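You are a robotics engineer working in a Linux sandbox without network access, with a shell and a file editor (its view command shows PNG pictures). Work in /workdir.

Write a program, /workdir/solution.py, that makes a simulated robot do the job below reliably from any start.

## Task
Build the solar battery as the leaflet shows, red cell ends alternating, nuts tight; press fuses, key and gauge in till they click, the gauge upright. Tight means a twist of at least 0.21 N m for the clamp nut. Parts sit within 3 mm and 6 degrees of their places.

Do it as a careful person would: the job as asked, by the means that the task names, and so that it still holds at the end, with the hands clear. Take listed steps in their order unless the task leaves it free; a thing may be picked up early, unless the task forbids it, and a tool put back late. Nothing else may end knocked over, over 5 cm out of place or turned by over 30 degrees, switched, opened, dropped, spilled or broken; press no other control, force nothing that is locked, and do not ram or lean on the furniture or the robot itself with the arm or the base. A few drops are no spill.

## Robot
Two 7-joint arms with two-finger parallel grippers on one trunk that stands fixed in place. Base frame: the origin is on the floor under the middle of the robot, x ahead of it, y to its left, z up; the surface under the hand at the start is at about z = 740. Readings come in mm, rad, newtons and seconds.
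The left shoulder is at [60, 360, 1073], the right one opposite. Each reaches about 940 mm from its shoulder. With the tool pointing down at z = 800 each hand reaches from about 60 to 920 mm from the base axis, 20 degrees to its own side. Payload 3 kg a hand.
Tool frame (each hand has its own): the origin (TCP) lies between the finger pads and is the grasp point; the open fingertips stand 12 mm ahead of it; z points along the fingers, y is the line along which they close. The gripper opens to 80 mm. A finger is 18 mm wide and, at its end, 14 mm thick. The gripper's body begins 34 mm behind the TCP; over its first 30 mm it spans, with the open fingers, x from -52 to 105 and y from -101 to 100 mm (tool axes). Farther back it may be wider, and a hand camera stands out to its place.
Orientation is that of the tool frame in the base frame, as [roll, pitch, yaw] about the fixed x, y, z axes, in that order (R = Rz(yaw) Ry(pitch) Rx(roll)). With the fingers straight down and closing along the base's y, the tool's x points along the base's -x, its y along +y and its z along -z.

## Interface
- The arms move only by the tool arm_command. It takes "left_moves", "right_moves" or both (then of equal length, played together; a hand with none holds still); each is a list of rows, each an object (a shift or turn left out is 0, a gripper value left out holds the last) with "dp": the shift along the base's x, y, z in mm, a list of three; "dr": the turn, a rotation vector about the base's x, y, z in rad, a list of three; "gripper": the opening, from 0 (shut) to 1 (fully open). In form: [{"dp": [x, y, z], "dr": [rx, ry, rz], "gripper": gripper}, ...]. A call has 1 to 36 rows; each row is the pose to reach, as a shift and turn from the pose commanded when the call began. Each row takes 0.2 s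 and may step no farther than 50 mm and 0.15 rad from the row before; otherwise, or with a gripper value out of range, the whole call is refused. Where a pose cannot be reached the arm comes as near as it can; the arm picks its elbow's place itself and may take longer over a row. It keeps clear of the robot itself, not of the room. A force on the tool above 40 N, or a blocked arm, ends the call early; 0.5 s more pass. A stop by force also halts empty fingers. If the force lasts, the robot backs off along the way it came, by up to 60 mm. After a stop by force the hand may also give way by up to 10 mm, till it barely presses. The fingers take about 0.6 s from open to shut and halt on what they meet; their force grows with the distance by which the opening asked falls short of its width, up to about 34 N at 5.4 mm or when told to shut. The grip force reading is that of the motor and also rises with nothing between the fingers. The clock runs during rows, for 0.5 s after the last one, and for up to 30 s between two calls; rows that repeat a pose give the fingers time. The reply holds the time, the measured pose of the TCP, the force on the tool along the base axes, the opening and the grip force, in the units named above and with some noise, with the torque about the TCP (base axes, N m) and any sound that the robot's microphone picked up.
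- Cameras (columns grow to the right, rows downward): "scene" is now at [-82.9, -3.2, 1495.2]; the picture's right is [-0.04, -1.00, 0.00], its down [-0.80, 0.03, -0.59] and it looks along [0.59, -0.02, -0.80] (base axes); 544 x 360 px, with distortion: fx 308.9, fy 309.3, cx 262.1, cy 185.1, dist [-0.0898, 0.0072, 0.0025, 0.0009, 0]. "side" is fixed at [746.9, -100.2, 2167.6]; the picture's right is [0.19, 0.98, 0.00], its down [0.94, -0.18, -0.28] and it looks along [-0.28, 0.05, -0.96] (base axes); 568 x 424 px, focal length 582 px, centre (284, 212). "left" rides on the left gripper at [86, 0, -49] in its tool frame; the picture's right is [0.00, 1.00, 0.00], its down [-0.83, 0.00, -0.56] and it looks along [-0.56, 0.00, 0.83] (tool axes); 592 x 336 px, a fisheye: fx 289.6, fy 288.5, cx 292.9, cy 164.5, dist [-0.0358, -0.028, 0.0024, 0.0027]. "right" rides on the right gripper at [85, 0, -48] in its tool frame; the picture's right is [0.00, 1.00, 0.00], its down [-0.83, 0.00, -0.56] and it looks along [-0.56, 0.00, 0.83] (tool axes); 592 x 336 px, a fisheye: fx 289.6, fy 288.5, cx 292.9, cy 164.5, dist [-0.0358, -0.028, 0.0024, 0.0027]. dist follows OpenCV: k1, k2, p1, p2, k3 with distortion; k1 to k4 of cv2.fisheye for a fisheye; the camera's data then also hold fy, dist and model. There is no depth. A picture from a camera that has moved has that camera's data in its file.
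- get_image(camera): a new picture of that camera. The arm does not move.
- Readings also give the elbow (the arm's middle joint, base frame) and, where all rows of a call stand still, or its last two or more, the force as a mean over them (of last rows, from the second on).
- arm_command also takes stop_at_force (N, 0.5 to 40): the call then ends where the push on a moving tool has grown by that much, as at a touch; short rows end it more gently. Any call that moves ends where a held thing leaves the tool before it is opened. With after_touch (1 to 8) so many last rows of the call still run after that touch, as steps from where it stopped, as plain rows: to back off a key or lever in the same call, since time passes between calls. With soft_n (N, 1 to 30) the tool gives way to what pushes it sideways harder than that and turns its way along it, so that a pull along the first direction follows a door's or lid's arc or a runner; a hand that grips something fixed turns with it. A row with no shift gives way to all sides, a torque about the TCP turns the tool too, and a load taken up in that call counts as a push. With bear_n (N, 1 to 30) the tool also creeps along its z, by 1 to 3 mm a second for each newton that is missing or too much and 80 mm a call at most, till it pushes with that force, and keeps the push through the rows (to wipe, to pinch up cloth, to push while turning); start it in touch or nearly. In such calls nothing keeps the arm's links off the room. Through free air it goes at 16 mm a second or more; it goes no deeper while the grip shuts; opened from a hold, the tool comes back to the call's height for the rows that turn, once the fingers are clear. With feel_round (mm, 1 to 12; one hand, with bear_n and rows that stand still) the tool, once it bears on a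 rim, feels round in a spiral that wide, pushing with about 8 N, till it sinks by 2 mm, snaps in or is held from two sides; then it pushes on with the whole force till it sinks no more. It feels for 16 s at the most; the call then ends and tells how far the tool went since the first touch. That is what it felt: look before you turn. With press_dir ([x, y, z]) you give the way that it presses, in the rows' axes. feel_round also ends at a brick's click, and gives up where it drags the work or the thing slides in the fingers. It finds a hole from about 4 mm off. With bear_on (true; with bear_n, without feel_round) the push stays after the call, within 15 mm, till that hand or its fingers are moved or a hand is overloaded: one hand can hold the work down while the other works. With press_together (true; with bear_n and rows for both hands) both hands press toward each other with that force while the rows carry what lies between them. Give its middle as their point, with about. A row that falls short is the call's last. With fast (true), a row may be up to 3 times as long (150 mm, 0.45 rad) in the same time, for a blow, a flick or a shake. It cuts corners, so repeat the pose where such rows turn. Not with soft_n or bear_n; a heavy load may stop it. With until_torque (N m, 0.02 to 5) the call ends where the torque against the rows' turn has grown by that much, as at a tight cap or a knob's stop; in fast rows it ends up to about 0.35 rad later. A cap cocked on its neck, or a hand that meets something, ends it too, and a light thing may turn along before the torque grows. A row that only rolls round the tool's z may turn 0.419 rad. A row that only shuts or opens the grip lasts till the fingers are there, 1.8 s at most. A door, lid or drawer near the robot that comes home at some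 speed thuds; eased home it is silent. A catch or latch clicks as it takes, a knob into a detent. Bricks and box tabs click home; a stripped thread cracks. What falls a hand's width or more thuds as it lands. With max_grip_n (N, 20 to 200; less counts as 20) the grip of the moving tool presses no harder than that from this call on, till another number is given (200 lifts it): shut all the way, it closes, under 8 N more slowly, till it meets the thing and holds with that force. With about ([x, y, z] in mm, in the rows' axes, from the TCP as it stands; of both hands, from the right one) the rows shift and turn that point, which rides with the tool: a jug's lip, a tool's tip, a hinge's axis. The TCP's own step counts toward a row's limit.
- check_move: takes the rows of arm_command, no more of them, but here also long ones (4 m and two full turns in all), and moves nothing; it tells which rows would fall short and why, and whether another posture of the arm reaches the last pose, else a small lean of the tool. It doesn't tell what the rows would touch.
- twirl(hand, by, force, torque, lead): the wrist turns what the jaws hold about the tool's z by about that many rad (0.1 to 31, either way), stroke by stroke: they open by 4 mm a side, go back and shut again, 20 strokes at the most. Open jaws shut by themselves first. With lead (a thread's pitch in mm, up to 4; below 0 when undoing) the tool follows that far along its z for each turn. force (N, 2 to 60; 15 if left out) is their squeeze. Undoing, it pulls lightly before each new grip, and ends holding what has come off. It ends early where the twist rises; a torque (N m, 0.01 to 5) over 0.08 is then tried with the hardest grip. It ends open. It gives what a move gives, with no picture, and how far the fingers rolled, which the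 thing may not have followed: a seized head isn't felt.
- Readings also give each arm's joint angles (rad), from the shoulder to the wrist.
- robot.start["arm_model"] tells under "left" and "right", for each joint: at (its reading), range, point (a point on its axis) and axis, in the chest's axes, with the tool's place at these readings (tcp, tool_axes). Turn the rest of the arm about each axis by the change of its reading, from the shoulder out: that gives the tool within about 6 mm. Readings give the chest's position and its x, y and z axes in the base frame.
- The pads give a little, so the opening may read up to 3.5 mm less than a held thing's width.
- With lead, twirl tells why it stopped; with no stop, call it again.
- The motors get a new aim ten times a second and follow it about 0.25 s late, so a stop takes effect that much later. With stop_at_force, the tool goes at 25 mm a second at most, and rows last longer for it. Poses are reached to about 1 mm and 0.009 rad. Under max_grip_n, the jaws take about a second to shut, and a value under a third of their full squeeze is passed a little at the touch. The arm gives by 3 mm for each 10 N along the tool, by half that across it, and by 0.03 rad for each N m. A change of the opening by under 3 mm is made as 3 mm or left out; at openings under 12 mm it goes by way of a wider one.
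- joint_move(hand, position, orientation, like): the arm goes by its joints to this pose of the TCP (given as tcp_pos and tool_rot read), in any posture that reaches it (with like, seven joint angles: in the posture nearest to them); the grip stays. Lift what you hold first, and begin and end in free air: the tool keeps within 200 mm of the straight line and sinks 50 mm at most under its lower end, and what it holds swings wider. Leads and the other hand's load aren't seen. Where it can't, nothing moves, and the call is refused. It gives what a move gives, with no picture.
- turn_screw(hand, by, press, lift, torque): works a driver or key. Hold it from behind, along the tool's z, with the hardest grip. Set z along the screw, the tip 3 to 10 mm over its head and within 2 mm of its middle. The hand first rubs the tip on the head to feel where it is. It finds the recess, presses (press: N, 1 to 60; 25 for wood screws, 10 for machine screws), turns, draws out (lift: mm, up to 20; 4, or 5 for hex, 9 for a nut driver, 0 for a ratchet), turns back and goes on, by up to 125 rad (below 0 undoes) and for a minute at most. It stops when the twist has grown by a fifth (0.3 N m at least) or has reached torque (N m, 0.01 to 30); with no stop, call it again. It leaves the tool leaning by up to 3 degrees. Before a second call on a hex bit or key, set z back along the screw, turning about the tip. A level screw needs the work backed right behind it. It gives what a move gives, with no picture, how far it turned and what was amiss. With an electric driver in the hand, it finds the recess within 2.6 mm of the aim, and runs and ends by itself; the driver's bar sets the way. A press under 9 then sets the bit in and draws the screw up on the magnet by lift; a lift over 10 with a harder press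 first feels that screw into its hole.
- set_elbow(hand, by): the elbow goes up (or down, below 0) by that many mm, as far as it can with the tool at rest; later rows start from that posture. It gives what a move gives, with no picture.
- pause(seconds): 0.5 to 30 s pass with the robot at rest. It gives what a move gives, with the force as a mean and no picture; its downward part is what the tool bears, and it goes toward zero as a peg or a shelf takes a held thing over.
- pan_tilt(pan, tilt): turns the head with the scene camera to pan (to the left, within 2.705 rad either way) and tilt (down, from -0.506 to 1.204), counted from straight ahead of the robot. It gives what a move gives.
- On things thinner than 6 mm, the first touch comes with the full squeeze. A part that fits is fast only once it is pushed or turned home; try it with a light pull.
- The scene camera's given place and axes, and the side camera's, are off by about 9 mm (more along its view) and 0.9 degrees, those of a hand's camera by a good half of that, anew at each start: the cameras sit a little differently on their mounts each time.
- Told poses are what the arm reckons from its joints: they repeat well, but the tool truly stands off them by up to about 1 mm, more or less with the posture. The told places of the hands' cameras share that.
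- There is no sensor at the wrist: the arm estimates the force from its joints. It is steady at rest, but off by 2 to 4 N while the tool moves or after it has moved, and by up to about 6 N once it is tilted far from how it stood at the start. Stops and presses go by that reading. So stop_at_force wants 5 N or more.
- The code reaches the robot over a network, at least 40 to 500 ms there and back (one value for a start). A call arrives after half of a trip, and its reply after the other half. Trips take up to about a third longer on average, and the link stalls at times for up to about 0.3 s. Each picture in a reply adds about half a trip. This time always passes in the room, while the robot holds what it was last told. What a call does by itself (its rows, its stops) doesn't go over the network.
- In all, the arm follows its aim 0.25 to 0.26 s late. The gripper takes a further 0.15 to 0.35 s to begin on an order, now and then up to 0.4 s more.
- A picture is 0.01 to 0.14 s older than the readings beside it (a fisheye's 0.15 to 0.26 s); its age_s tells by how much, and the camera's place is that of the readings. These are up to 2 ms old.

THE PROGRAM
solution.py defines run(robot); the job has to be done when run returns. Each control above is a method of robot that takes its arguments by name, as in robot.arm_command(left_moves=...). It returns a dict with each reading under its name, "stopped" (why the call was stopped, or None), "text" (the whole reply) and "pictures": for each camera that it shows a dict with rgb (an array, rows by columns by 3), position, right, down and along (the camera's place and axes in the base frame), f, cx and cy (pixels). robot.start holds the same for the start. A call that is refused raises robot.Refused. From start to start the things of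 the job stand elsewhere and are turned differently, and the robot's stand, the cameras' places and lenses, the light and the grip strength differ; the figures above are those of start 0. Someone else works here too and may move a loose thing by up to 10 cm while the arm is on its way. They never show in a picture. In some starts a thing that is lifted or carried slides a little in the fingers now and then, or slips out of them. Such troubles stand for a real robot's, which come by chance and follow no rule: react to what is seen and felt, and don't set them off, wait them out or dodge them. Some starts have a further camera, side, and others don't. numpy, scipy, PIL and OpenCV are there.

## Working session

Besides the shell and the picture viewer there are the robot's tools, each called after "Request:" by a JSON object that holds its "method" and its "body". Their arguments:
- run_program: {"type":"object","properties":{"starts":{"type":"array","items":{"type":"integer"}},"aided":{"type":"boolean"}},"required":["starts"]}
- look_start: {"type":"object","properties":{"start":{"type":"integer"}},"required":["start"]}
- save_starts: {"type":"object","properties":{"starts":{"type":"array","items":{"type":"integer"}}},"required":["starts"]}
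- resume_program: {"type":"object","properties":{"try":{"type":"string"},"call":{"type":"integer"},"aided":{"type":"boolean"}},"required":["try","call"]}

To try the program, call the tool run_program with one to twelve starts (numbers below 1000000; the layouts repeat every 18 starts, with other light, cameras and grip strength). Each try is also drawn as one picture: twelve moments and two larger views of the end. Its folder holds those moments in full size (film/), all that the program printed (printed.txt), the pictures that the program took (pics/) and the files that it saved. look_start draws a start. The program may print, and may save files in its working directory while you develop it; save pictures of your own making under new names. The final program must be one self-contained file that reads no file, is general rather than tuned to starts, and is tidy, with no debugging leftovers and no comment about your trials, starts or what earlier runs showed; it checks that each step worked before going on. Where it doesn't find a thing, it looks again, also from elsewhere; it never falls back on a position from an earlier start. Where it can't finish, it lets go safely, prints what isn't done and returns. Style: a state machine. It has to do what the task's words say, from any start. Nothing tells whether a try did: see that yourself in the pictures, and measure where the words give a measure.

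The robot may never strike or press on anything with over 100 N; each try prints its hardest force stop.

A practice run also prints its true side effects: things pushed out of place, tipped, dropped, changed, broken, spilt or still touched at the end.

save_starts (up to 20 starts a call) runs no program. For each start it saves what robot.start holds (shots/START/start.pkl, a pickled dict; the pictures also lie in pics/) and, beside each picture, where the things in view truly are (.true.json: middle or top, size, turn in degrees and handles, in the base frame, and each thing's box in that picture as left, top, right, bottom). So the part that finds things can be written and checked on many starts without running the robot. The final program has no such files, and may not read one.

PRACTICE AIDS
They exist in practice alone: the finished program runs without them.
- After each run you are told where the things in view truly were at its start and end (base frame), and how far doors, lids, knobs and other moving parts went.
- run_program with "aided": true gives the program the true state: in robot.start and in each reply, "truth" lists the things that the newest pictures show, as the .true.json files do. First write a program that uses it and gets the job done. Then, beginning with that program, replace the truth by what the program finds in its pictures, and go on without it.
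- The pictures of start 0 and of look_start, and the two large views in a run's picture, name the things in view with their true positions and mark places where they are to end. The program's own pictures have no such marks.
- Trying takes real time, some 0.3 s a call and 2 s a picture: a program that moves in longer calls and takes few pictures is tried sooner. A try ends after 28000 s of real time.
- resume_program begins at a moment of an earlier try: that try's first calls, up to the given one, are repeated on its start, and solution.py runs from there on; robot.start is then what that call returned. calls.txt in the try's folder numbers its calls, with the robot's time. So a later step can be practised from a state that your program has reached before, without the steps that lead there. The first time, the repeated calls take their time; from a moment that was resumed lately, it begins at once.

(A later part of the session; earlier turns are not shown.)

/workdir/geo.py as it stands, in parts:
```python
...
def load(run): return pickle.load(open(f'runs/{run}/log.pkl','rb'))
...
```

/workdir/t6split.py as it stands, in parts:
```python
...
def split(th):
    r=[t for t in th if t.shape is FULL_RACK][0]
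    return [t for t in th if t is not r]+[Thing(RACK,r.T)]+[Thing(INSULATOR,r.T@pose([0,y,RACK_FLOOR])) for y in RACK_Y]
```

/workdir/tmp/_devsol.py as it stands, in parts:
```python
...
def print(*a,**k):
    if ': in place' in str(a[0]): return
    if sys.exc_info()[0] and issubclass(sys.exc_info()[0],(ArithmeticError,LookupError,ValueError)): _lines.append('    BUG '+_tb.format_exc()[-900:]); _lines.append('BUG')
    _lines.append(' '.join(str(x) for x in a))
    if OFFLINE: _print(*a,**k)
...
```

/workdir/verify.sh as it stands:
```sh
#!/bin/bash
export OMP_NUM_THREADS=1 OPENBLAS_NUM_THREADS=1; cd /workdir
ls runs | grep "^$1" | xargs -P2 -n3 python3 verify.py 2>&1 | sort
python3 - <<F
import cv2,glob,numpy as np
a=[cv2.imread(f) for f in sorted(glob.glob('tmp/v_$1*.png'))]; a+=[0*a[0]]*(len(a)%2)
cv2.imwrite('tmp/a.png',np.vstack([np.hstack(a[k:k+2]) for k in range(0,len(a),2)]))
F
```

View /workdir/runs/034_start111/film.png

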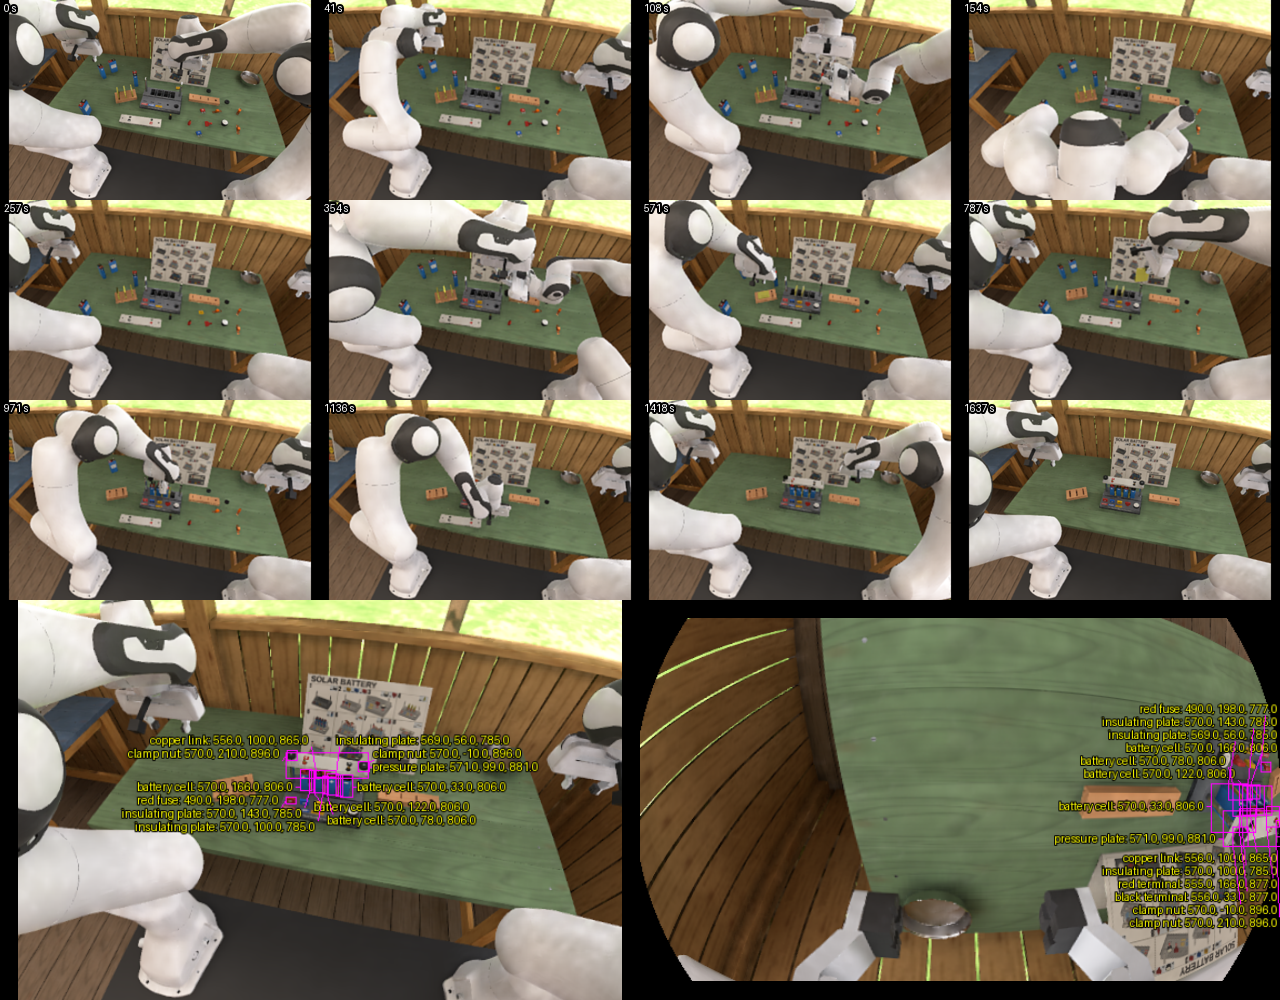

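Request:
{"method": "run_program", "body": {"starts": [120,121,122,123,124,125,126,127,128,129,130,131]}}

```text
start 120: the program ran to its end; ended at 1378 s after 664 calls; force stops 0; side effects: none; picture: runs/035_start120/film.png
truly, at the start (base frame, mm): battery cell middle [634.0, 369.0, 798.0], turned -160.0 degrees; battery cell middle [376.0, 146.0, 798.0], turned 0.0 degrees; battery cell middle [609.0, 156.0, 798.0], turned 7.0 degrees; battery cell middle [614.0, 239.0, 798.0], turned 59.0 degrees; insulating plate middle [467.0, 228.0, 782.0], turned -61.0 degrees; copper link middle [461.0, -295.0, 749.0], turned -97.0 degrees; insulating plate middle [488.0, 189.0, 782.0], turned -61.0 degrees; copper link middle [755.0, -41.0, 749.0], turned 78.0 degrees; insulating plate middle [510.0, 149.0, 782.0], turned -61.0 degrees; copper link middle [531.0, -228.0, 749.0], turned 29.0 degrees; red terminal middle [530.0, -276.0, 761.0], turned -95.0 degrees; black terminal middle [509.0, -508.0, 761.0], turned -67.0 degrees; pressure plate middle [415.0, -89.0, 746.0], turned 83.0 degrees; clamp nut middle [615.0, -461.0, 748.0], turned 99.0 degrees; clamp nut middle [426.0, -439.0, 748.0], turned 164.0 degrees; red fuse middle [518.0, -344.0, 744.0], turned -113.0 degrees
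truly, at the end (base frame, mm): battery cell middle [619.0, -72.0, 806.0], turned -90.0 degrees; battery cell middle [619.0, -29.0, 806.0], turned 90.0 degrees; battery cell middle [620.0, -116.0, 806.0], turned 90.0 degrees; battery cell middle [619.0, 16.0, 806.0], turned -90.0 degrees; insulating plate middle [619.0, -94.0, 785.0], turned -90.0 degrees; copper link middle [605.0, -50.0, 865.0], turned -90.0 degrees; insulating plate middle [620.0, -7.0, 785.0], turned -90.0 degrees; copper link middle [635.0, -94.0, 865.0], turned 90.0 degrees; insulating plate middle [620.0, -50.0, 785.0], turned -90.0 degrees; copper link middle [635.0, -6.0, 865.0], turned 90.0 degrees; red terminal middle [605.0, 16.0, 877.0], turned -97.0 degrees; black terminal middle [606.0, -116.0, 877.0], turned -66.0 degrees; pressure plate middle [620.0, -51.0, 881.0], turned -90.0 degrees; clamp nut middle [620.0, 60.0, 896.0], turned 67.0 degrees; clamp nut middle [620.0, -160.0, 896.0], turned 134.0 degrees; red fuse middle [540.0, 47.0, 777.0], turned -90.0 degrees
red fuse: in place and clicked
blue fuse: in place and clicked
yellow fuse: in place and clicked
key: in place and clicked
gauge: in place and clicked
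insulating plate: in place
insulating plate: in place
insulating plate: in place
cell: in place
cell: in place
cell: in place
cell: in place
link: in place
link: in place
link: the link is not where it was
link: in place
red terminal: in place
black terminal: in place
pressure plate: the right arm was stopped: stopped in row 4 (right hand): the held thing left the tool; the commanded pose is now the measured one
pressure plate: in place
nut: in place and tight
nut: in place and tight
the battery is built

start 121: the program ran to its end; ended at 1351 s after 649 calls; force stops 0; side effects: none; picture: runs/035_start121/film.png
truly, at the start (base frame, mm): battery cell middle [560.0, 222.0, 798.0], turned 113.0 degrees; battery cell middle [376.0, 405.0, 798.0], turned 155.0 degrees; battery cell middle [501.0, 355.0, 798.0], turned 25.0 degrees; battery cell middle [643.0, 363.0, 798.0], turned 105.0 degrees; insulating plate middle [347.0, 311.0, 782.0], turned -66.0 degrees; copper link middle [328.0, -323.0, 749.0], turned -110.0 degrees; insulating plate middle [365.0, 270.0, 782.0], turned -66.0 degrees; copper link middle [267.0, -163.0, 749.0], turned 90.0 degrees; insulating plate middle [384.0, 229.0, 782.0], turned -66.0 degrees; copper link middle [357.0, -234.0, 749.0], turned 62.0 degrees; red terminal middle [695.0, -294.0, 761.0], turned -21.0 degrees; black terminal middle [489.0, -287.0, 761.0], turned 34.0 degrees; pressure plate middle [314.0, 17.0, 746.0], turned -81.0 degrees; clamp nut middle [759.0, -190.0, 748.0], turned -68.0 degrees; clamp nut middle [342.0, -400.0, 748.0], turned 93.0 degrees; red fuse middle [477.0, -186.0, 744.0], turned 90.0 degrees
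truly, at the end (base frame, mm): battery cell middle [519.0, 22.0, 806.0], turned 90.0 degrees; battery cell middle [519.0, -66.0, 806.0], turned 90.0 degrees; battery cell middle [519.0, 66.0, 806.0], turned -90.0 degrees; battery cell middle [519.0, -22.0, 806.0], turned -90.0 degrees; insulating plate middle [519.0, -44.0, 785.0], turned -90.0 degrees; copper link middle [535.0, -44.0, 865.0], turned -90.0 degrees; insulating plate middle [519.0, 0.0, 785.0], turned -90.0 degrees; copper link middle [535.0, 43.0, 865.0], turned 89.0 degrees; insulating plate middle [520.0, 44.0, 785.0], turned -90.0 degrees; copper link middle [505.0, 0.0, 865.0], turned 90.0 degrees; red terminal middle [504.0, 66.0, 877.0], turned -21.0 degrees; black terminal middle [505.0, -66.0, 877.0], turned 33.0 degrees; pressure plate middle [520.0, -1.0, 881.0], turned -90.0 degrees; clamp nut middle [519.0, -110.0, 896.0], turned -94.0 degrees; clamp nut middle [520.0, 110.0, 896.0], turned 68.0 degrees; red fuse middle [440.0, 98.0, 777.0], turned -90.0 degrees
red fuse: in place and clicked
blue fuse: in place and clicked
yellow fuse: in place and clicked
key: in place and clicked
gauge: in place and clicked
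insulating plate: in place
insulating plate: in place
insulating plate: in place
cell: in place
cell: in place
cell: in place
cell: in place
link: in place
link: in place
link: in place
red terminal: in place
black terminal: in place
pressure plate: in place
nut: in place and tight
nut: in place and tight
the battery is built

start 122: the program ran to its end; ended at 1399 s after 641 calls; force stops 0; side effects: none; picture: runs/035_start122/film.png
truly, at the start (base frame, mm): battery cell middle [721.0, 144.0, 798.0], turned -21.0 degrees; battery cell middle [676.0, 328.0, 798.0], turned 146.0 degrees; battery cell middle [751.0, 418.0, 798.0], turned -63.0 degrees; battery cell middle [495.0, 467.0, 798.0], turned 59.0 degrees; insulating plate middle [495.0, 369.0, 782.0], turned -75.0 degrees; copper link middle [572.0, -187.0, 749.0], turned -149.0 degrees; insulating plate middle [507.0, 325.0, 782.0], turned -75.0 degrees; copper link middle [707.0, -317.0, 749.0], turned -26.0 degrees; insulating plate middle [519.0, 282.0, 782.0], turned -75.0 degrees; copper link middle [541.0, -98.0, 749.0], turned 113.0 degrees; red terminal middle [367.0, 98.0, 761.0], turned -91.0 degrees; black terminal middle [379.0, -325.0, 761.0], turned 152.0 degrees; pressure plate middle [427.0, 66.0, 746.0], turned -90.0 degrees; clamp nut middle [567.0, -251.0, 748.0], turned 23.0 degrees; clamp nut middle [470.0, -127.0, 748.0], turned 149.0 degrees; red fuse middle [517.0, -327.0, 744.0], turned 175.0 degrees
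truly, at the end (base frame, mm): battery cell middle [619.0, 33.0, 806.0], turned 90.0 degrees; battery cell middle [619.0, 122.0, 806.0], turned 90.0 degrees; battery cell middle [619.0, 78.0, 806.0], turned -90.0 degrees; battery cell middle [619.0, 166.0, 806.0], turned -90.0 degrees; insulating plate middle [620.0, 56.0, 785.0], turned -90.0 degrees; copper link middle [605.0, 101.0, 865.0], turned -90.0 degrees; insulating plate middle [619.0, 144.0, 785.0], turned 90.0 degrees; copper link middle [635.0, 56.0, 865.0], turned 89.0 degrees; insulating plate middle [620.0, 100.0, 785.0], turned -90.0 degrees; copper link middle [635.0, 143.0, 865.0], turned 89.0 degrees; red terminal middle [605.0, 166.0, 877.0], turned -92.0 degrees; black terminal middle [605.0, 34.0, 877.0], turned -29.0 degrees; pressure plate middle [620.0, 100.0, 881.0], turned -90.0 degrees; clamp nut middle [620.0, -10.0, 896.0], turned -9.0 degrees; clamp nut middle [620.0, 210.0, 896.0], turned 114.0 degrees; red fuse middle [540.0, 198.0, 777.0], turned 90.0 degrees
red fuse: in place and clicked
blue fuse: in place and clicked
yellow fuse: in place and clicked
key: in place and clicked
gauge: in place and clicked
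insulating plate: in place
insulating plate: in place
insulating plate: in place
cell: in place
cell: in place
cell: in place
cell: in place
link: in place
link: in place
link: in place
red terminal: in place
black terminal: in place
pressure plate: in place
nut: in place and tight
nut: in place and tight
the battery is built

start 123: the program ran to its end; ended at 1365 s after 660 calls; force stops 0; side effects: none; picture: runs/035_start123/film.png
truly, at the start (base frame, mm): battery cell middle [461.0, 344.0, 798.0], turned 41.0 degrees; battery cell middle [413.0, 424.0, 798.0], turned 171.0 degrees; battery cell middle [650.0, 230.0, 798.0], turned -85.0 degrees; battery cell middle [573.0, 309.0, 798.0], turned -166.0 degrees; insulating plate middle [460.0, 215.0, 782.0], turned -84.0 degrees; copper link middle [308.0, -16.0, 749.0], turned -174.0 degrees; insulating plate middle [465.0, 171.0, 782.0], turned -84.0 degrees; copper link middle [609.0, -84.0, 749.0], turned 51.0 degrees; insulating plate middle [470.0, 126.0, 782.0], turned -84.0 degrees; copper link middle [677.0, -479.0, 749.0], turned 4.0 degrees; red terminal middle [279.0, -96.0, 761.0], turned -47.0 degrees; black terminal middle [335.0, -243.0, 761.0], turned 141.0 degrees; pressure plate middle [294.0, 180.0, 746.0], turned -80.0 degrees; clamp nut middle [334.0, -469.0, 748.0], turned 127.0 degrees; clamp nut middle [631.0, -212.0, 748.0], turned -143.0 degrees; red fuse middle [411.0, -264.0, 744.0], turned 47.0 degrees
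truly, at the end (base frame, mm): battery cell middle [519.0, -116.0, 806.0], turned 90.0 degrees; battery cell middle [520.0, -27.0, 806.0], turned 89.0 degrees; battery cell middle [519.0, -71.0, 806.0], turned -91.0 degrees; battery cell middle [520.0, 17.0, 806.0], turned -90.0 degrees; insulating plate middle [519.0, -93.0, 785.0], turned -90.0 degrees; copper link middle [535.0, -6.0, 865.0], turned -91.0 degrees; insulating plate middle [519.0, -49.0, 785.0], turned -90.0 degrees; copper link middle [533.0, -93.0, 865.0], turned 90.0 degrees; insulating plate middle [520.0, -6.0, 785.0], turned -90.0 degrees; copper link middle [505.0, -49.0, 865.0], turned 90.0 degrees; red terminal middle [506.0, 16.0, 877.0], turned -47.0 degrees; black terminal middle [504.0, -116.0, 877.0], turned -160.0 degrees; pressure plate middle [520.0, -50.0, 881.0], turned -91.0 degrees; clamp nut middle [519.0, -160.0, 896.0], turned 94.0 degrees; clamp nut middle [521.0, 60.0, 896.0], turned -177.0 degrees; red fuse middle [440.0, 48.0, 777.0], turned -91.0 degrees
red fuse: in place and clicked
blue fuse: in place and clicked
yellow fuse: in place and clicked
key: in place and clicked
gauge: in place and clicked
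insulating plate: in place
insulating plate: in place
insulating plate: in place
cell: in place
cell: in place
cell: in place
cell: in place
link: in place
link: in place
link: in place
red terminal: in place
black terminal: in place
pressure plate: in place
nut: in place and tight
nut: in place and tight
the battery is built

start 124: the program ran to its end; ended at 1601 s after 622 calls; force stops 0; side effects: none; picture: runs/035_start124/film.png
truly, at the start (base frame, mm): battery cell middle [856.0, 448.0, 798.0], turned 18.0 degrees; battery cell middle [661.0, 461.0, 798.0], turned 147.0 degrees; battery cell middle [674.0, 237.0, 798.0], turned -100.0 degrees; battery cell middle [690.0, 313.0, 798.0], turned 166.0 degrees; insulating plate middle [566.0, 349.0, 782.0], turned -94.0 degrees; copper link middle [510.0, -416.0, 749.0], turned 25.0 degrees; insulating plate middle [562.0, 304.0, 782.0], turned -94.0 degrees; copper link middle [587.0, -319.0, 749.0], turned 142.0 degrees; insulating plate middle [559.0, 259.0, 782.0], turned -94.0 degrees; copper link middle [495.0, -220.0, 749.0], turned 64.0 degrees; red terminal middle [760.0, -145.0, 761.0], turned 36.0 degrees; black terminal middle [635.0, -146.0, 761.0], turned -51.0 degrees; pressure plate middle [463.0, 317.0, 746.0], turned -85.0 degrees; clamp nut middle [684.0, -407.0, 748.0], turned 31.0 degrees; clamp nut middle [507.0, -344.0, 748.0], turned -51.0 degrees; red fuse middle [763.0, -20.0, 744.0], turned -48.0 degrees
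truly, at the end (base frame, mm): battery cell middle [671.0, -16.0, 806.0], turned 90.0 degrees; battery cell middle [670.0, 72.0, 806.0], turned 90.0 degrees; battery cell middle [670.0, 116.0, 806.0], turned -90.0 degrees; battery cell middle [670.0, 29.0, 806.0], turned -90.0 degrees; insulating plate middle [670.0, 50.0, 785.0], turned -90.0 degrees; copper link middle [686.0, 7.0, 865.0], turned 90.0 degrees; insulating plate middle [670.0, 94.0, 785.0], turned -89.0 degrees; copper link middle [686.0, 94.0, 865.0], turned -90.0 degrees; insulating plate middle [670.0, 6.0, 785.0], turned -90.0 degrees; copper link middle [655.0, 51.0, 865.0], turned 90.0 degrees; red terminal middle [656.0, 116.0, 877.0], turned 36.0 degrees; black terminal middle [656.0, -17.0, 877.0], turned -51.0 degrees; pressure plate middle [669.0, 50.0, 881.0], turned -90.0 degrees; clamp nut middle [670.0, 160.0, 896.0], turned -3.0 degrees; clamp nut middle [670.0, -60.0, 896.0], turned -83.0 degrees; red fuse middle [590.0, 149.0, 777.0], turned -90.0 degrees
red fuse: in place and clicked
blue fuse: in place and clicked
yellow fuse: in place and clicked
key: in place and clicked
gauge: in place and clicked
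insulating plate: in place
insulating plate: in place
insulating plate: in place
cell: in place
cell: in place
cell: in place
cell: the left arm was stopped: stopped in row 3 (left hand): the held thing left the tool; the commanded pose is now the measured one
cell: in place
link: in place
link: in place
link: in place
red terminal: in place
black terminal: in place
pressure plate: in place
nut: in place and tight
nut: in place and tight
the battery is built

start 125: the program ran to its end; ended at 1697 s after 716 calls; force stops 0; side effects: none; picture: runs/035_start125/film.png
truly, at the start (base frame, mm): battery cell middle [566.0, 475.0, 798.0], turned 120.0 degrees; battery cell middle [501.0, 214.0, 798.0], turned 93.0 degrees; battery cell middle [655.0, 265.0, 798.0], turned -125.0 degrees; battery cell middle [529.0, 406.0, 798.0], turned -172.0 degrees; insulating plate middle [358.0, 291.0, 782.0], turned -68.0 degrees; copper link middle [324.0, -292.0, 749.0], turned 98.0 degrees; insulating plate middle [375.0, 249.0, 782.0], turned -68.0 degrees; copper link middle [623.0, 51.0, 749.0], turned -131.0 degrees; insulating plate middle [393.0, 207.0, 782.0], turned -68.0 degrees; copper link middle [632.0, -211.0, 749.0], turned 98.0 degrees; red terminal middle [281.0, -158.0, 761.0], turned -139.0 degrees; black terminal middle [409.0, -364.0, 761.0], turned -15.0 degrees; pressure plate middle [305.0, 8.0, 746.0], turned -84.0 degrees; clamp nut middle [450.0, -448.0, 748.0], turned -8.0 degrees; clamp nut middle [627.0, -338.0, 748.0], turned 158.0 degrees; red fuse middle [318.0, -393.0, 744.0], turned -119.0 degrees
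truly, at the end (base frame, mm): battery cell middle [519.0, -22.0, 806.0], turned -90.0 degrees; battery cell middle [520.0, -67.0, 806.0], turned 90.0 degrees; battery cell middle [520.0, 66.0, 806.0], turned -90.0 degrees; battery cell middle [520.0, 22.0, 806.0], turned 90.0 degrees; insulating plate middle [520.0, -1.0, 785.0], turned -90.0 degrees; copper link middle [505.0, -1.0, 865.0], turned 90.0 degrees; insulating plate middle [520.0, 43.0, 785.0], turned -90.0 degrees; copper link middle [535.0, 44.0, 865.0], turned -90.0 degrees; insulating plate middle [519.0, -45.0, 785.0], turned -89.0 degrees; copper link middle [535.0, -44.0, 865.0], turned -89.0 degrees; red terminal middle [505.0, 65.0, 877.0], turned -79.0 degrees; black terminal middle [505.0, -67.0, 877.0], turned -14.0 degrees; pressure plate middle [520.0, -1.0, 881.0], turned -90.0 degrees; clamp nut middle [520.0, -111.0, 896.0], turned -35.0 degrees; clamp nut middle [519.0, 109.0, 896.0], turned 133.0 degrees; red fuse middle [439.0, 96.0, 777.0], turned 90.0 degrees
red fuse: in place and clicked
blue fuse: in place and clicked
yellow fuse: in place and clicked
key: in place and clicked
gauge: in place and clicked
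insulating plate: the right arm was stopped: stopped in row 4 (right hand): the held thing left the tool; the commanded pose is now the measured one
insulating plate: in place
insulating plate: in place
insulating plate: in place
cell: in place
cell: in place
cell: in place
cell: in place
link: in place
link: in place
link: the link is not where it was
link: the fingers did not close on the link
link: the left hand met something on its way to the link
link: the left hand met something on its way to the link
link: the fingers did not close on the link
link: in place
red terminal: in place
black terminal: in place
pressure plate: in place
nut: in place and tight
nut: in place and tight
the battery is built

start 126: the program ran to its end; ended at 1437 s after 627 calls; force stops 0; side effects: none; picture: runs/035_start126/film.png
truly, at the start (base frame, mm): battery cell middle [319.0, 203.0, 798.0], turned -23.0 degrees; battery cell middle [402.0, 362.0, 798.0], turned 139.0 degrees; battery cell middle [584.0, 258.0, 798.0], turned 74.0 degrees; battery cell middle [509.0, 181.0, 798.0], turned -58.0 degrees; insulating plate middle [417.0, 275.0, 782.0], turned -92.0 degrees; copper link middle [606.0, -7.0, 749.0], turned -133.0 degrees; insulating plate middle [415.0, 230.0, 782.0], turned -92.0 degrees; copper link middle [283.0, 52.0, 749.0], turned 96.0 degrees; insulating plate middle [413.0, 185.0, 782.0], turned -92.0 degrees; copper link middle [462.0, -184.0, 749.0], turned -8.0 degrees; red terminal middle [440.0, -258.0, 761.0], turned -73.0 degrees; black terminal middle [418.0, -328.0, 761.0], turned -132.0 degrees; pressure plate middle [342.0, 13.0, 746.0], turned -91.0 degrees; clamp nut middle [458.0, -466.0, 748.0], turned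 126.0 degrees; clamp nut middle [684.0, -277.0, 748.0], turned -178.0 degrees; red fuse middle [583.0, -472.0, 744.0], turned 82.0 degrees
truly, at the end (base frame, mm): battery cell middle [519.0, -22.0, 806.0], turned -90.0 degrees; battery cell middle [519.0, -67.0, 806.0], turned 90.0 degrees; battery cell middle [520.0, 22.0, 806.0], turned 90.0 degrees; battery cell middle [519.0, 66.0, 806.0], turned -90.0 degrees; insulating plate middle [520.0, 44.0, 785.0], turned -91.0 degrees; copper link middle [535.0, 44.0, 865.0], turned -90.0 degrees; insulating plate middle [520.0, 0.0, 785.0], turned 90.0 degrees; copper link middle [505.0, 0.0, 865.0], turned 90.0 degrees; insulating plate middle [520.0, -44.0, 785.0], turned -90.0 degrees; copper link middle [535.0, -43.0, 865.0], turned -90.0 degrees; red terminal middle [505.0, 67.0, 877.0], turned -73.0 degrees; black terminal middle [505.0, -66.0, 877.0], turned -131.0 degrees; pressure plate middle [521.0, -1.0, 881.0], turned -90.0 degrees; clamp nut middle [520.0, 110.0, 896.0], turned 99.0 degrees; clamp nut middle [520.0, -110.0, 896.0], turned 156.0 degrees; red fuse middle [440.0, 98.0, 777.0], turned 90.0 degrees
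red fuse: in place and clicked
blue fuse: in place and clicked
yellow fuse: in place and clicked
key: in place and clicked
gauge: in place and clicked
insulating plate: in place
insulating plate: in place
insulating plate: in place
cell: in place
cell: in place
cell: in place
cell: in place
link: in place
link: in place
link: in place
red terminal: in place
black terminal: in place
pressure plate: in place
nut: in place and tight
nut: in place and tight
the battery is built

start 127: the program ran to its end; ended at 1365 s after 606 calls; force stops 0; side effects: none; picture: runs/035_start127/film.png
truly, at the start (base frame, mm): battery cell middle [580.0, 462.0, 798.0], turned -173.0 degrees; battery cell middle [707.0, 40.0, 798.0], turned 35.0 degrees; battery cell middle [603.0, 231.0, 798.0], turned 110.0 degrees; battery cell middle [692.0, 377.0, 798.0], turned 169.0 degrees; insulating plate middle [492.0, 329.0, 782.0], turned -99.0 degrees; copper link middle [463.0, -299.0, 749.0], turned -16.0 degrees; insulating plate middle [485.0, 285.0, 782.0], turned -99.0 degrees; copper link middle [487.0, -216.0, 749.0], turned 105.0 degrees; insulating plate middle [478.0, 240.0, 782.0], turned -99.0 degrees; copper link middle [801.0, -392.0, 749.0], turned -69.0 degrees; red terminal middle [441.0, -174.0, 761.0], turned 112.0 degrees; black terminal middle [710.0, -196.0, 761.0], turned -13.0 degrees; pressure plate middle [410.0, 54.0, 746.0], turned 88.0 degrees; clamp nut middle [651.0, -493.0, 748.0], turned -6.0 degrees; clamp nut middle [389.0, -209.0, 748.0], turned -116.0 degrees; red fuse middle [492.0, -478.0, 744.0], turned -127.0 degrees
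truly, at the end (base frame, mm): battery cell middle [619.0, 66.0, 806.0], turned -90.0 degrees; battery cell middle [620.0, -67.0, 806.0], turned 90.0 degrees; battery cell middle [619.0, 22.0, 806.0], turned 90.0 degrees; battery cell middle [620.0, -22.0, 806.0], turned -90.0 degrees; insulating plate middle [620.0, 0.0, 785.0], turned -90.0 degrees; copper link middle [604.0, 1.0, 865.0], turned 90.0 degrees; insulating plate middle [620.0, -44.0, 785.0], turned -90.0 degrees; copper link middle [635.0, 45.0, 865.0], turned 90.0 degrees; insulating plate middle [619.0, 44.0, 785.0], turned 90.0 degrees; copper link middle [636.0, -44.0, 865.0], turned -90.0 degrees; red terminal middle [605.0, 65.0, 877.0], turned 112.0 degrees; black terminal middle [605.0, -67.0, 877.0], turned -13.0 degrees; pressure plate middle [619.0, 0.0, 881.0], turned -90.0 degrees; clamp nut middle [620.0, -110.0, 896.0], turned -25.0 degrees; clamp nut middle [620.0, 110.0, 896.0], turned -142.0 degrees; red fuse middle [540.0, 98.0, 777.0], turned 90.0 degrees
red fuse: in place and clicked
blue fuse: in place and clicked
yellow fuse: in place and clicked
key: in place and clicked
gauge: in place and clicked
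insulating plate: in place
insulating plate: in place
insulating plate: in place
cell: in place
cell: in place
cell: in place
cell: in place
link: in place
link: in place
link: in place
red terminal: in place
black terminal: in place
pressure plate: in place
nut: in place and tight
nut: the nut is not where it was
nut: in place and tight
the battery is built

start 128: the program ran to its end; ended at 1361 s after 644 calls; force stops 0; side effects: none; picture: runs/035_start128/film.png
truly, at the start (base frame, mm): battery cell middle [639.0, 82.0, 798.0], turned -1.0 degrees; battery cell middle [574.0, 182.0, 798.0], turned -26.0 degrees; battery cell middle [440.0, 351.0, 798.0], turned 146.0 degrees; battery cell middle [735.0, 227.0, 798.0], turned -138.0 degrees; insulating plate middle [352.0, 229.0, 782.0], turned -79.0 degrees; copper link middle [430.0, -448.0, 749.0], turned -174.0 degrees; insulating plate middle [361.0, 185.0, 782.0], turned -79.0 degrees; copper link middle [527.0, -235.0, 749.0], turned -87.0 degrees; insulating plate middle [369.0, 140.0, 782.0], turned -79.0 degrees; copper link middle [451.0, -242.0, 749.0], turned -136.0 degrees; red terminal middle [479.0, -322.0, 761.0], turned 85.0 degrees; black terminal middle [322.0, -272.0, 761.0], turned -145.0 degrees; pressure plate middle [371.0, -43.0, 746.0], turned -97.0 degrees; clamp nut middle [367.0, -201.0, 748.0], turned 0.0 degrees; clamp nut middle [373.0, -286.0, 748.0], turned -170.0 degrees; red fuse middle [327.0, -126.0, 751.0], turned -97.0 degrees
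truly, at the end (base frame, mm): battery cell middle [570.0, -28.0, 806.0], turned 90.0 degrees; battery cell middle [569.0, 17.0, 806.0], turned -90.0 degrees; battery cell middle [570.0, -116.0, 806.0], turned 90.0 degrees; battery cell middle [569.0, -72.0, 806.0], turned -90.0 degrees; insulating plate middle [570.0, -94.0, 785.0], turned 90.0 degrees; copper link middle [584.0, -94.0, 865.0], turned -90.0 degrees; insulating plate middle [570.0, -50.0, 785.0], turned -90.0 degrees; copper link middle [585.0, -5.0, 865.0], turned -90.0 degrees; insulating plate middle [570.0, -6.0, 785.0], turned -90.0 degrees; copper link middle [555.0, -49.0, 865.0], turned -90.0 degrees; red terminal middle [554.0, 16.0, 877.0], turned 83.0 degrees; black terminal middle [555.0, -116.0, 877.0], turned -25.0 degrees; pressure plate middle [570.0, -50.0, 881.0], turned -90.0 degrees; clamp nut middle [570.0, 60.0, 896.0], turned -27.0 degrees; clamp nut middle [570.0, -160.0, 896.0], turned -15.0 degrees; red fuse middle [490.0, 49.0, 777.0], turned 90.0 degrees
red fuse: in place and clicked
blue fuse: in place and clicked
yellow fuse: the yellow fuse is not where it was
yellow fuse: in place and clicked
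key: in place and clicked
gauge: in place and clicked
insulating plate: in place
insulating plate: in place
insulating plate: in place
cell: in place
cell: in place
cell: in place
cell: in place
link: in place
link: in place
link: in place
red terminal: in place
black terminal: in place
pressure plate: in place
nut: in place and tight
nut: in place and tight
the battery is built

start 129: the program ran to its end; ended at 1329 s after 585 calls; force stops 0; side effects: none; picture: runs/035_start129/film.png
truly, at the start (base frame, mm): battery cell middle [656.0, 310.0, 798.0], turned 113.0 degrees; battery cell middle [346.0, 537.0, 798.0], turned -90.0 degrees; battery cell middle [764.0, 524.0, 798.0], turned -136.0 degrees; battery cell middle [685.0, 582.0, 798.0], turned -41.0 degrees; insulating plate middle [502.0, 383.0, 782.0], turned -63.0 degrees; copper link middle [524.0, -260.0, 749.0], turned -67.0 degrees; insulating plate middle [522.0, 343.0, 782.0], turned -63.0 degrees; copper link middle [416.0, -378.0, 749.0], turned -3.0 degrees; insulating plate middle [543.0, 303.0, 782.0], turned -63.0 degrees; copper link middle [554.0, -402.0, 749.0], turned -29.0 degrees; red terminal middle [397.0, -90.0, 761.0], turned 81.0 degrees; black terminal middle [413.0, 25.0, 761.0], turned 129.0 degrees; pressure plate middle [356.0, 196.0, 746.0], turned 93.0 degrees; clamp nut middle [688.0, -208.0, 748.0], turned -122.0 degrees; clamp nut middle [612.0, -328.0, 748.0], turned -113.0 degrees; red fuse middle [507.0, -170.0, 744.0], turned 112.0 degrees
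truly, at the end (base frame, mm): battery cell middle [569.0, 122.0, 806.0], turned 90.0 degrees; battery cell middle [570.0, 78.0, 806.0], turned -90.0 degrees; battery cell middle [569.0, 33.0, 806.0], turned 90.0 degrees; battery cell middle [569.0, 166.0, 806.0], turned -90.0 degrees; insulating plate middle [569.0, 56.0, 785.0], turned -90.0 degrees; copper link middle [555.0, 101.0, 865.0], turned -90.0 degrees; insulating plate middle [570.0, 144.0, 785.0], turned -90.0 degrees; copper link middle [585.0, 56.0, 865.0], turned 89.0 degrees; insulating plate middle [569.0, 100.0, 785.0], turned -90.0 degrees; copper link middle [584.0, 144.0, 865.0], turned 90.0 degrees; red terminal middle [554.0, 166.0, 877.0], turned 80.0 degrees; black terminal middle [554.0, 33.0, 877.0], turned 128.0 degrees; pressure plate middle [570.0, 99.0, 881.0], turned -90.0 degrees; clamp nut middle [569.0, -10.0, 896.0], turned -156.0 degrees; clamp nut middle [570.0, 210.0, 896.0], turned -146.0 degrees; red fuse middle [490.0, 197.0, 777.0], turned 90.0 degrees
red fuse: in place and clicked
blue fuse: in place and clicked
yellow fuse: in place and clicked
key: in place and clicked
gauge: in place and clicked
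insulating plate: in place
insulating plate: in place
insulating plate: in place
cell: in place
cell: in place
cell: in place
cell: in place
link: in place
link: in place
link: in place
red terminal: in place
black terminal: in place
pressure plate: in place
nut: in place and tight
nut: in place and tight
the battery is built

start 130: the program ran to its end; ended at 1480 s after 639 calls; force stops 0; side effects: none; picture: runs/035_start130/film.png
truly, at the start (base frame, mm): battery cell middle [756.0, 428.0, 798.0], turned 35.0 degrees; battery cell middle [664.0, 361.0, 798.0], turned -102.0 degrees; battery cell middle [655.0, 420.0, 798.0], turned -60.0 degrees; battery cell middle [715.0, 654.0, 798.0], turned -124.0 degrees; insulating plate middle [517.0, 508.0, 782.0], turned -105.0 degrees; copper link middle [510.0, -32.0, 749.0], turned -12.0 degrees; insulating plate middle [505.0, 464.0, 782.0], turned -105.0 degrees; copper link middle [496.0, -98.0, 749.0], turned 135.0 degrees; insulating plate middle [493.0, 421.0, 782.0], turned -105.0 degrees; copper link middle [505.0, -223.0, 749.0], turned 176.0 degrees; red terminal middle [489.0, -321.0, 761.0], turned 5.0 degrees; black terminal middle [365.0, 50.0, 761.0], turned -173.0 degrees; pressure plate middle [449.0, 139.0, 746.0], turned -94.0 degrees; clamp nut middle [608.0, -299.0, 748.0], turned 180.0 degrees; clamp nut middle [432.0, -105.0, 748.0], turned 103.0 degrees; red fuse middle [560.0, -142.0, 744.0], turned 44.0 degrees
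truly, at the end (base frame, mm): battery cell middle [619.0, 128.0, 806.0], turned -90.0 degrees; battery cell middle [619.0, 172.0, 806.0], turned 90.0 degrees; battery cell middle [620.0, 217.0, 806.0], turned -90.0 degrees; battery cell middle [619.0, 84.0, 806.0], turned 90.0 degrees; insulating plate middle [620.0, 150.0, 785.0], turned 90.0 degrees; copper link middle [635.0, 105.0, 865.0], turned -90.0 degrees; insulating plate middle [620.0, 194.0, 785.0], turned 90.0 degrees; copper link middle [635.0, 194.0, 865.0], turned 90.0 degrees; insulating plate middle [620.0, 106.0, 785.0], turned -91.0 degrees; copper link middle [605.0, 150.0, 865.0], turned -90.0 degrees; red terminal middle [605.0, 217.0, 877.0], turned 5.0 degrees; black terminal middle [605.0, 84.0, 877.0], turned -173.0 degrees; pressure plate middle [620.0, 150.0, 881.0], turned -90.0 degrees; clamp nut middle [620.0, 40.0, 896.0], turned 150.0 degrees; clamp nut middle [620.0, 260.0, 896.0], turned 73.0 degrees; red fuse middle [540.0, 248.0, 777.0], turned -90.0 degrees
red fuse: in place and clicked
blue fuse: in place and clicked
yellow fuse: in place and clicked
key: in place and clicked
gauge: in place and clicked
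insulating plate: in place
insulating plate: in place
insulating plate: in place
cell: in place
cell: in place
cell: in place
cell: in place
link: in place
link: in place
link: in place
red terminal: in place
black terminal: in place
pressure plate: in place
nut: in place and tight
nut: in place and tight
the battery is built

start 131: the program ran to its end; ended at 1368 s after 612 calls; force stops 0; side effects: none; picture: runs/035_start131/film.png
truly, at the start (base frame, mm): battery cell middle [566.0, 379.0, 798.0], turned -122.0 degrees; battery cell middle [358.0, 354.0, 798.0], turned 60.0 degrees; battery cell middle [723.0, 554.0, 798.0], turned -124.0 degrees; battery cell middle [502.0, 548.0, 798.0], turned -58.0 degrees; insulating plate middle [449.0, 448.0, 782.0], turned -81.0 degrees; copper link middle [445.0, -217.0, 749.0], turned 111.0 degrees; insulating plate middle [455.0, 404.0, 782.0], turned -81.0 degrees; copper link middle [516.0, -324.0, 749.0], turned 128.0 degrees; insulating plate middle [462.0, 359.0, 782.0], turned -81.0 degrees; copper link middle [516.0, -133.0, 749.0], turned -130.0 degrees; red terminal middle [640.0, 103.0, 761.0], turned -24.0 degrees; black terminal middle [528.0, -70.0, 761.0], turned -39.0 degrees; pressure plate middle [361.0, 139.0, 746.0], turned -102.0 degrees; clamp nut middle [333.0, -139.0, 748.0], turned -84.0 degrees; clamp nut middle [672.0, -201.0, 748.0], turned -23.0 degrees; red fuse middle [460.0, -65.0, 744.0], turned -31.0 degrees
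truly, at the end (base frame, mm): battery cell middle [570.0, 215.0, 806.0], turned -90.0 degrees; battery cell middle [570.0, 84.0, 806.0], turned 90.0 degrees; battery cell middle [570.0, 128.0, 806.0], turned -90.0 degrees; battery cell middle [569.0, 172.0, 806.0], turned 90.0 degrees; insulating plate middle [569.0, 194.0, 785.0], turned -90.0 degrees; copper link middle [585.0, 105.0, 865.0], turned 90.0 degrees; insulating plate middle [569.0, 150.0, 785.0], turned 90.0 degrees; copper link middle [555.0, 151.0, 865.0], turned 90.0 degrees; insulating plate middle [570.0, 106.0, 785.0], turned -90.0 degrees; copper link middle [585.0, 194.0, 865.0], turned -91.0 degrees; red terminal middle [555.0, 214.0, 877.0], turned 66.0 degrees; black terminal middle [555.0, 83.0, 877.0], turned -39.0 degrees; pressure plate middle [569.0, 150.0, 881.0], turned -90.0 degrees; clamp nut middle [570.0, 260.0, 896.0], turned -112.0 degrees; clamp nut middle [569.0, 40.0, 896.0], turned -49.0 degrees; red fuse middle [490.0, 247.0, 777.0], turned -90.0 degrees
red fuse: in place and clicked
blue fuse: in place and clicked
yellow fuse: in place and clicked
key: in place and clicked
gauge: in place and clicked
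insulating plate: in place
insulating plate: in place
insulating plate: in place
cell: in place
cell: in place
cell: in place
cell: in place
link: in place
link: in place
link: in place
red terminal: in place
black terminal: in place
pressure plate: in place
nut: in place and tight
nut: in place and tight
the battery is built
```

```bash
cd /workdir && export OMP_NUM_THREADS=1 OPENBLAS_NUM_THREADS=1; timeout 560 ./verify.sh 035 2>&1 | cut -c1-220
```

```text
035_start120  red 1.4mm 1d q0.83 blue 0.9mm 2d q0.81 yellow 0.7mm 1d q0.83 key 0.7mm 1d q0.78 gauge 0.5mm 1d q0.79 dial -1d
035_start121  red 0.8mm 1d q0.84 blue 0.8mm 2d q0.83 yellow 0.7mm 1d q0.78 key 1.4mm 1d q0.76 gauge 0.8mm 1d q0.80 dial -1d
035_start122  red 0.4mm 2d q0.82 blue 0.8mm 1d q0.78 yellow 1.6mm 1d q0.86 key 0.5mm 2d q0.80 gauge 0.7mm 2d q0.76 dial -1d
035_start123  red 1.5mm 0d q0.83 blue 0.6mm 1d q0.80 yellow 0.5mm 2d q0.90 key 1.3mm 2d q0.82 gauge 0.3mm 0d q0.85 dial 0d
035_start124  red 0.6mm 1d q0.86 blue 0.5mm 1d q0.83 yellow 0.6mm 1d q0.85 key 1.0mm 2d q0.78 gauge 0.4mm 1d q0.84 dial 1d
035_start125  red 1.0mm 1d q0.85 blue 0.8mm 1d q0.87 yellow 0.7mm 1d q0.89 key 0.8mm 1d q0.82 gauge 0.4mm 0d q0.87 dial 0d
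035_start126  red 1.1mm 1d q0.88 blue 0.6mm 1d q0.83 yellow 0.5mm 1d q0.92 key 0.9mm 1d q0.84 gauge 0.5mm 1d q0.83 dial 0d
035_start127  red 1.1mm 1d q0.85 blue 1.3mm 2d q0.83 yellow 0.8mm 1d q0.80 key 0.9mm 1d q0.78 gauge 0.8mm 0d q0.85 dial -1d
035_start128  red 1.1mm 1d q0.81 blue 0.9mm 2d q0.81 yellow 0.8mm 2d q0.84 key 1.0mm 1d q0.82 gauge 1.8mm 2d q0.77 dial 0d
035_start129  red 1.2mm 1d q0.87 blue 0.8mm 1d q0.86 yellow 0.7mm 0d q0.84 key 0.6mm 1d q0.78 gauge 1.1mm 2d q0.78 dial -0d
035_start130  red 0.3mm 1d q0.80 blue 1.1mm 2d q0.78 yellow 1.0mm 1d q0.81 key 0.4mm 2d q0.77 gauge 0.5mm 0d q0.80 dial -1d
035_start131  red 0.4mm 1d q0.85 blue 0.6mm 1d q0.83 yellow 0.9mm 0d q0.87 key 1.0mm 1d q0.81 gauge 0.1mm 1d q0.76 dial -0d
```

View /workdir/tmp/a.png

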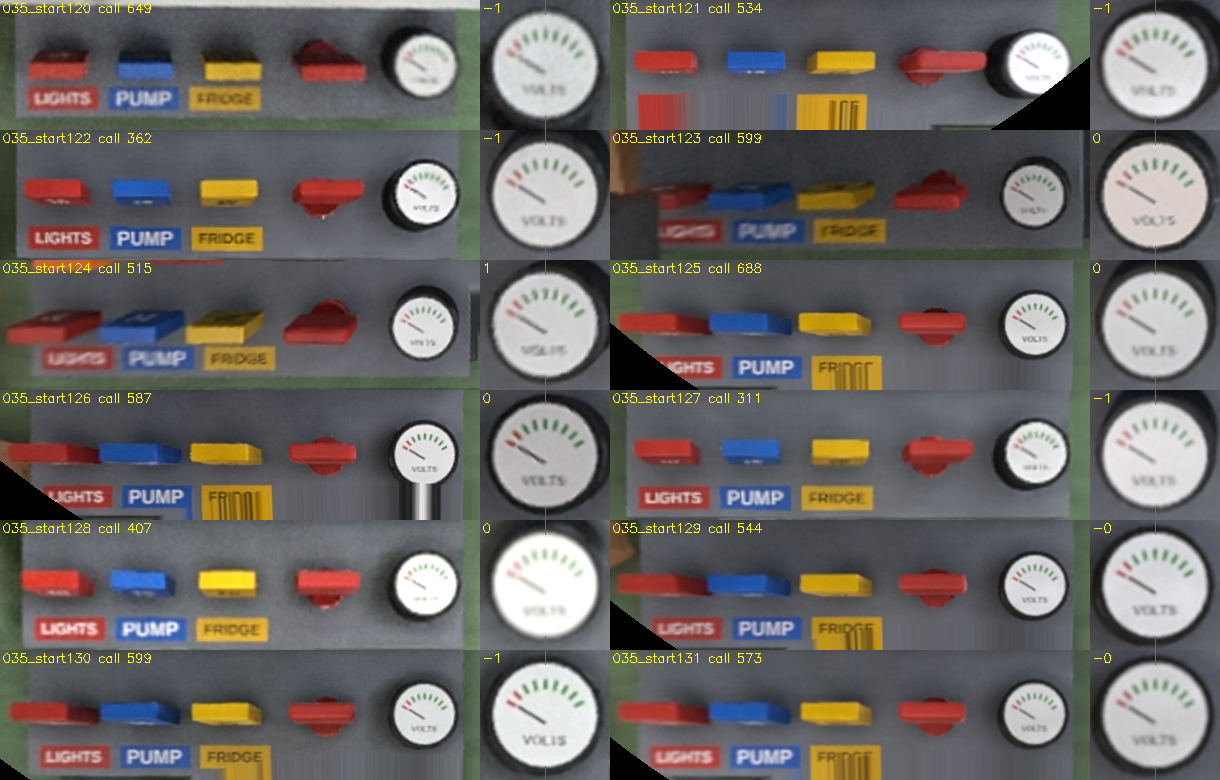

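```bash
cd /workdir && export OMP_NUM_THREADS=1 OPENBLAS_NUM_THREADS=1 && python3 - <<'E'
import json,glob,os,numpy as np
d='runs/035_start125'
fs=sorted(glob.glob(d+'/pics/*t.json'),key=lambda f:int(os.path.basename(f).split('_')[0]))
out=[]
for f in fs:
    n,cam=os.path.basename(f)[:-5].split('_'); n=int(n)
    if 505<n<615:
        p=json.load(open(f)); out.append(f"{n}{cam[0]}{np.round(p['position']).astype(int).tolist()}".replace(' ',''))
print(' '.join(out))
E
grep -c get_image runs/035_start125/calls.txt; sed -n 505,615p runs/035_start125/calls.txt | awk '$4=="get_image"{printf "%s ",$1}'
```

```text
509r[550,-126,991] 511r[529,-267,992] 513r[659,-326,992] 516l[579,-86,905] 518l[580,-85,836] 521l[582,-86,801] 528r[678,-67,1010] 530r[560,-76,992] 532r[580,-217,991] 537l[579,-79,900] 539l[580,-78,830] 545r[632,-12,992] 547r[545,-126,992] 550r[632,-239,991] 555l[574,-102,905] 557l[575,-103,835] 563r[580,-42,991] 565r[559,-182,992] 567r[689,-240,992] 573l[574,-104,906] 575l[574,-102,835] 578l[575,-104,802] 584r[677,-61,1010] 586r[559,-70,991] 588r[580,-211,992] 590r[567,-130,921] 592r[567,-131,852] 596r[568,-130,812] 598r[568,-130,812] 601r[361,-281,881] 606r[362,-281,812] 608r[361,-281,887] 610r[468,-126,991] 612r[338,-183,992]
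255
505 511 513 515 520 522 525 531 533 535 537 539 542 544 547 552 554 556 558 561 565 567 570 572 575 578 580 582 584 586 590 592 595 597 600 602 605 607 611 613 615 
```

```bash
cd /workdir && python3 - <<'E'
import cv2,numpy as np,glob
d='runs/035_start125/pics/'
ims=[]
for n in (511,516,518,521,530,539,557,578,598):
    f=[f for f in glob.glob(d+f'{n}_*.png') if 'left' in f or 'right' in f][0]; im=cv2.imread(f)
    im=im[:, 86:506]; cv2.putText(im,str(n),(3,16),0,0.6,(0,255,255),1) if im.flags['C_CONTIGUOUS'] else None
    im=np.ascontiguousarray(im); cv2.putText(im,str(n),(3,16),0,0.6,(0,255,255),1); ims.append(im)
cv2.imwrite('tmp/a.png',np.vstack([np.hstack(ims[k:k+3]) for k in (0,3,6)]))
E
```

```text
(no output)
```

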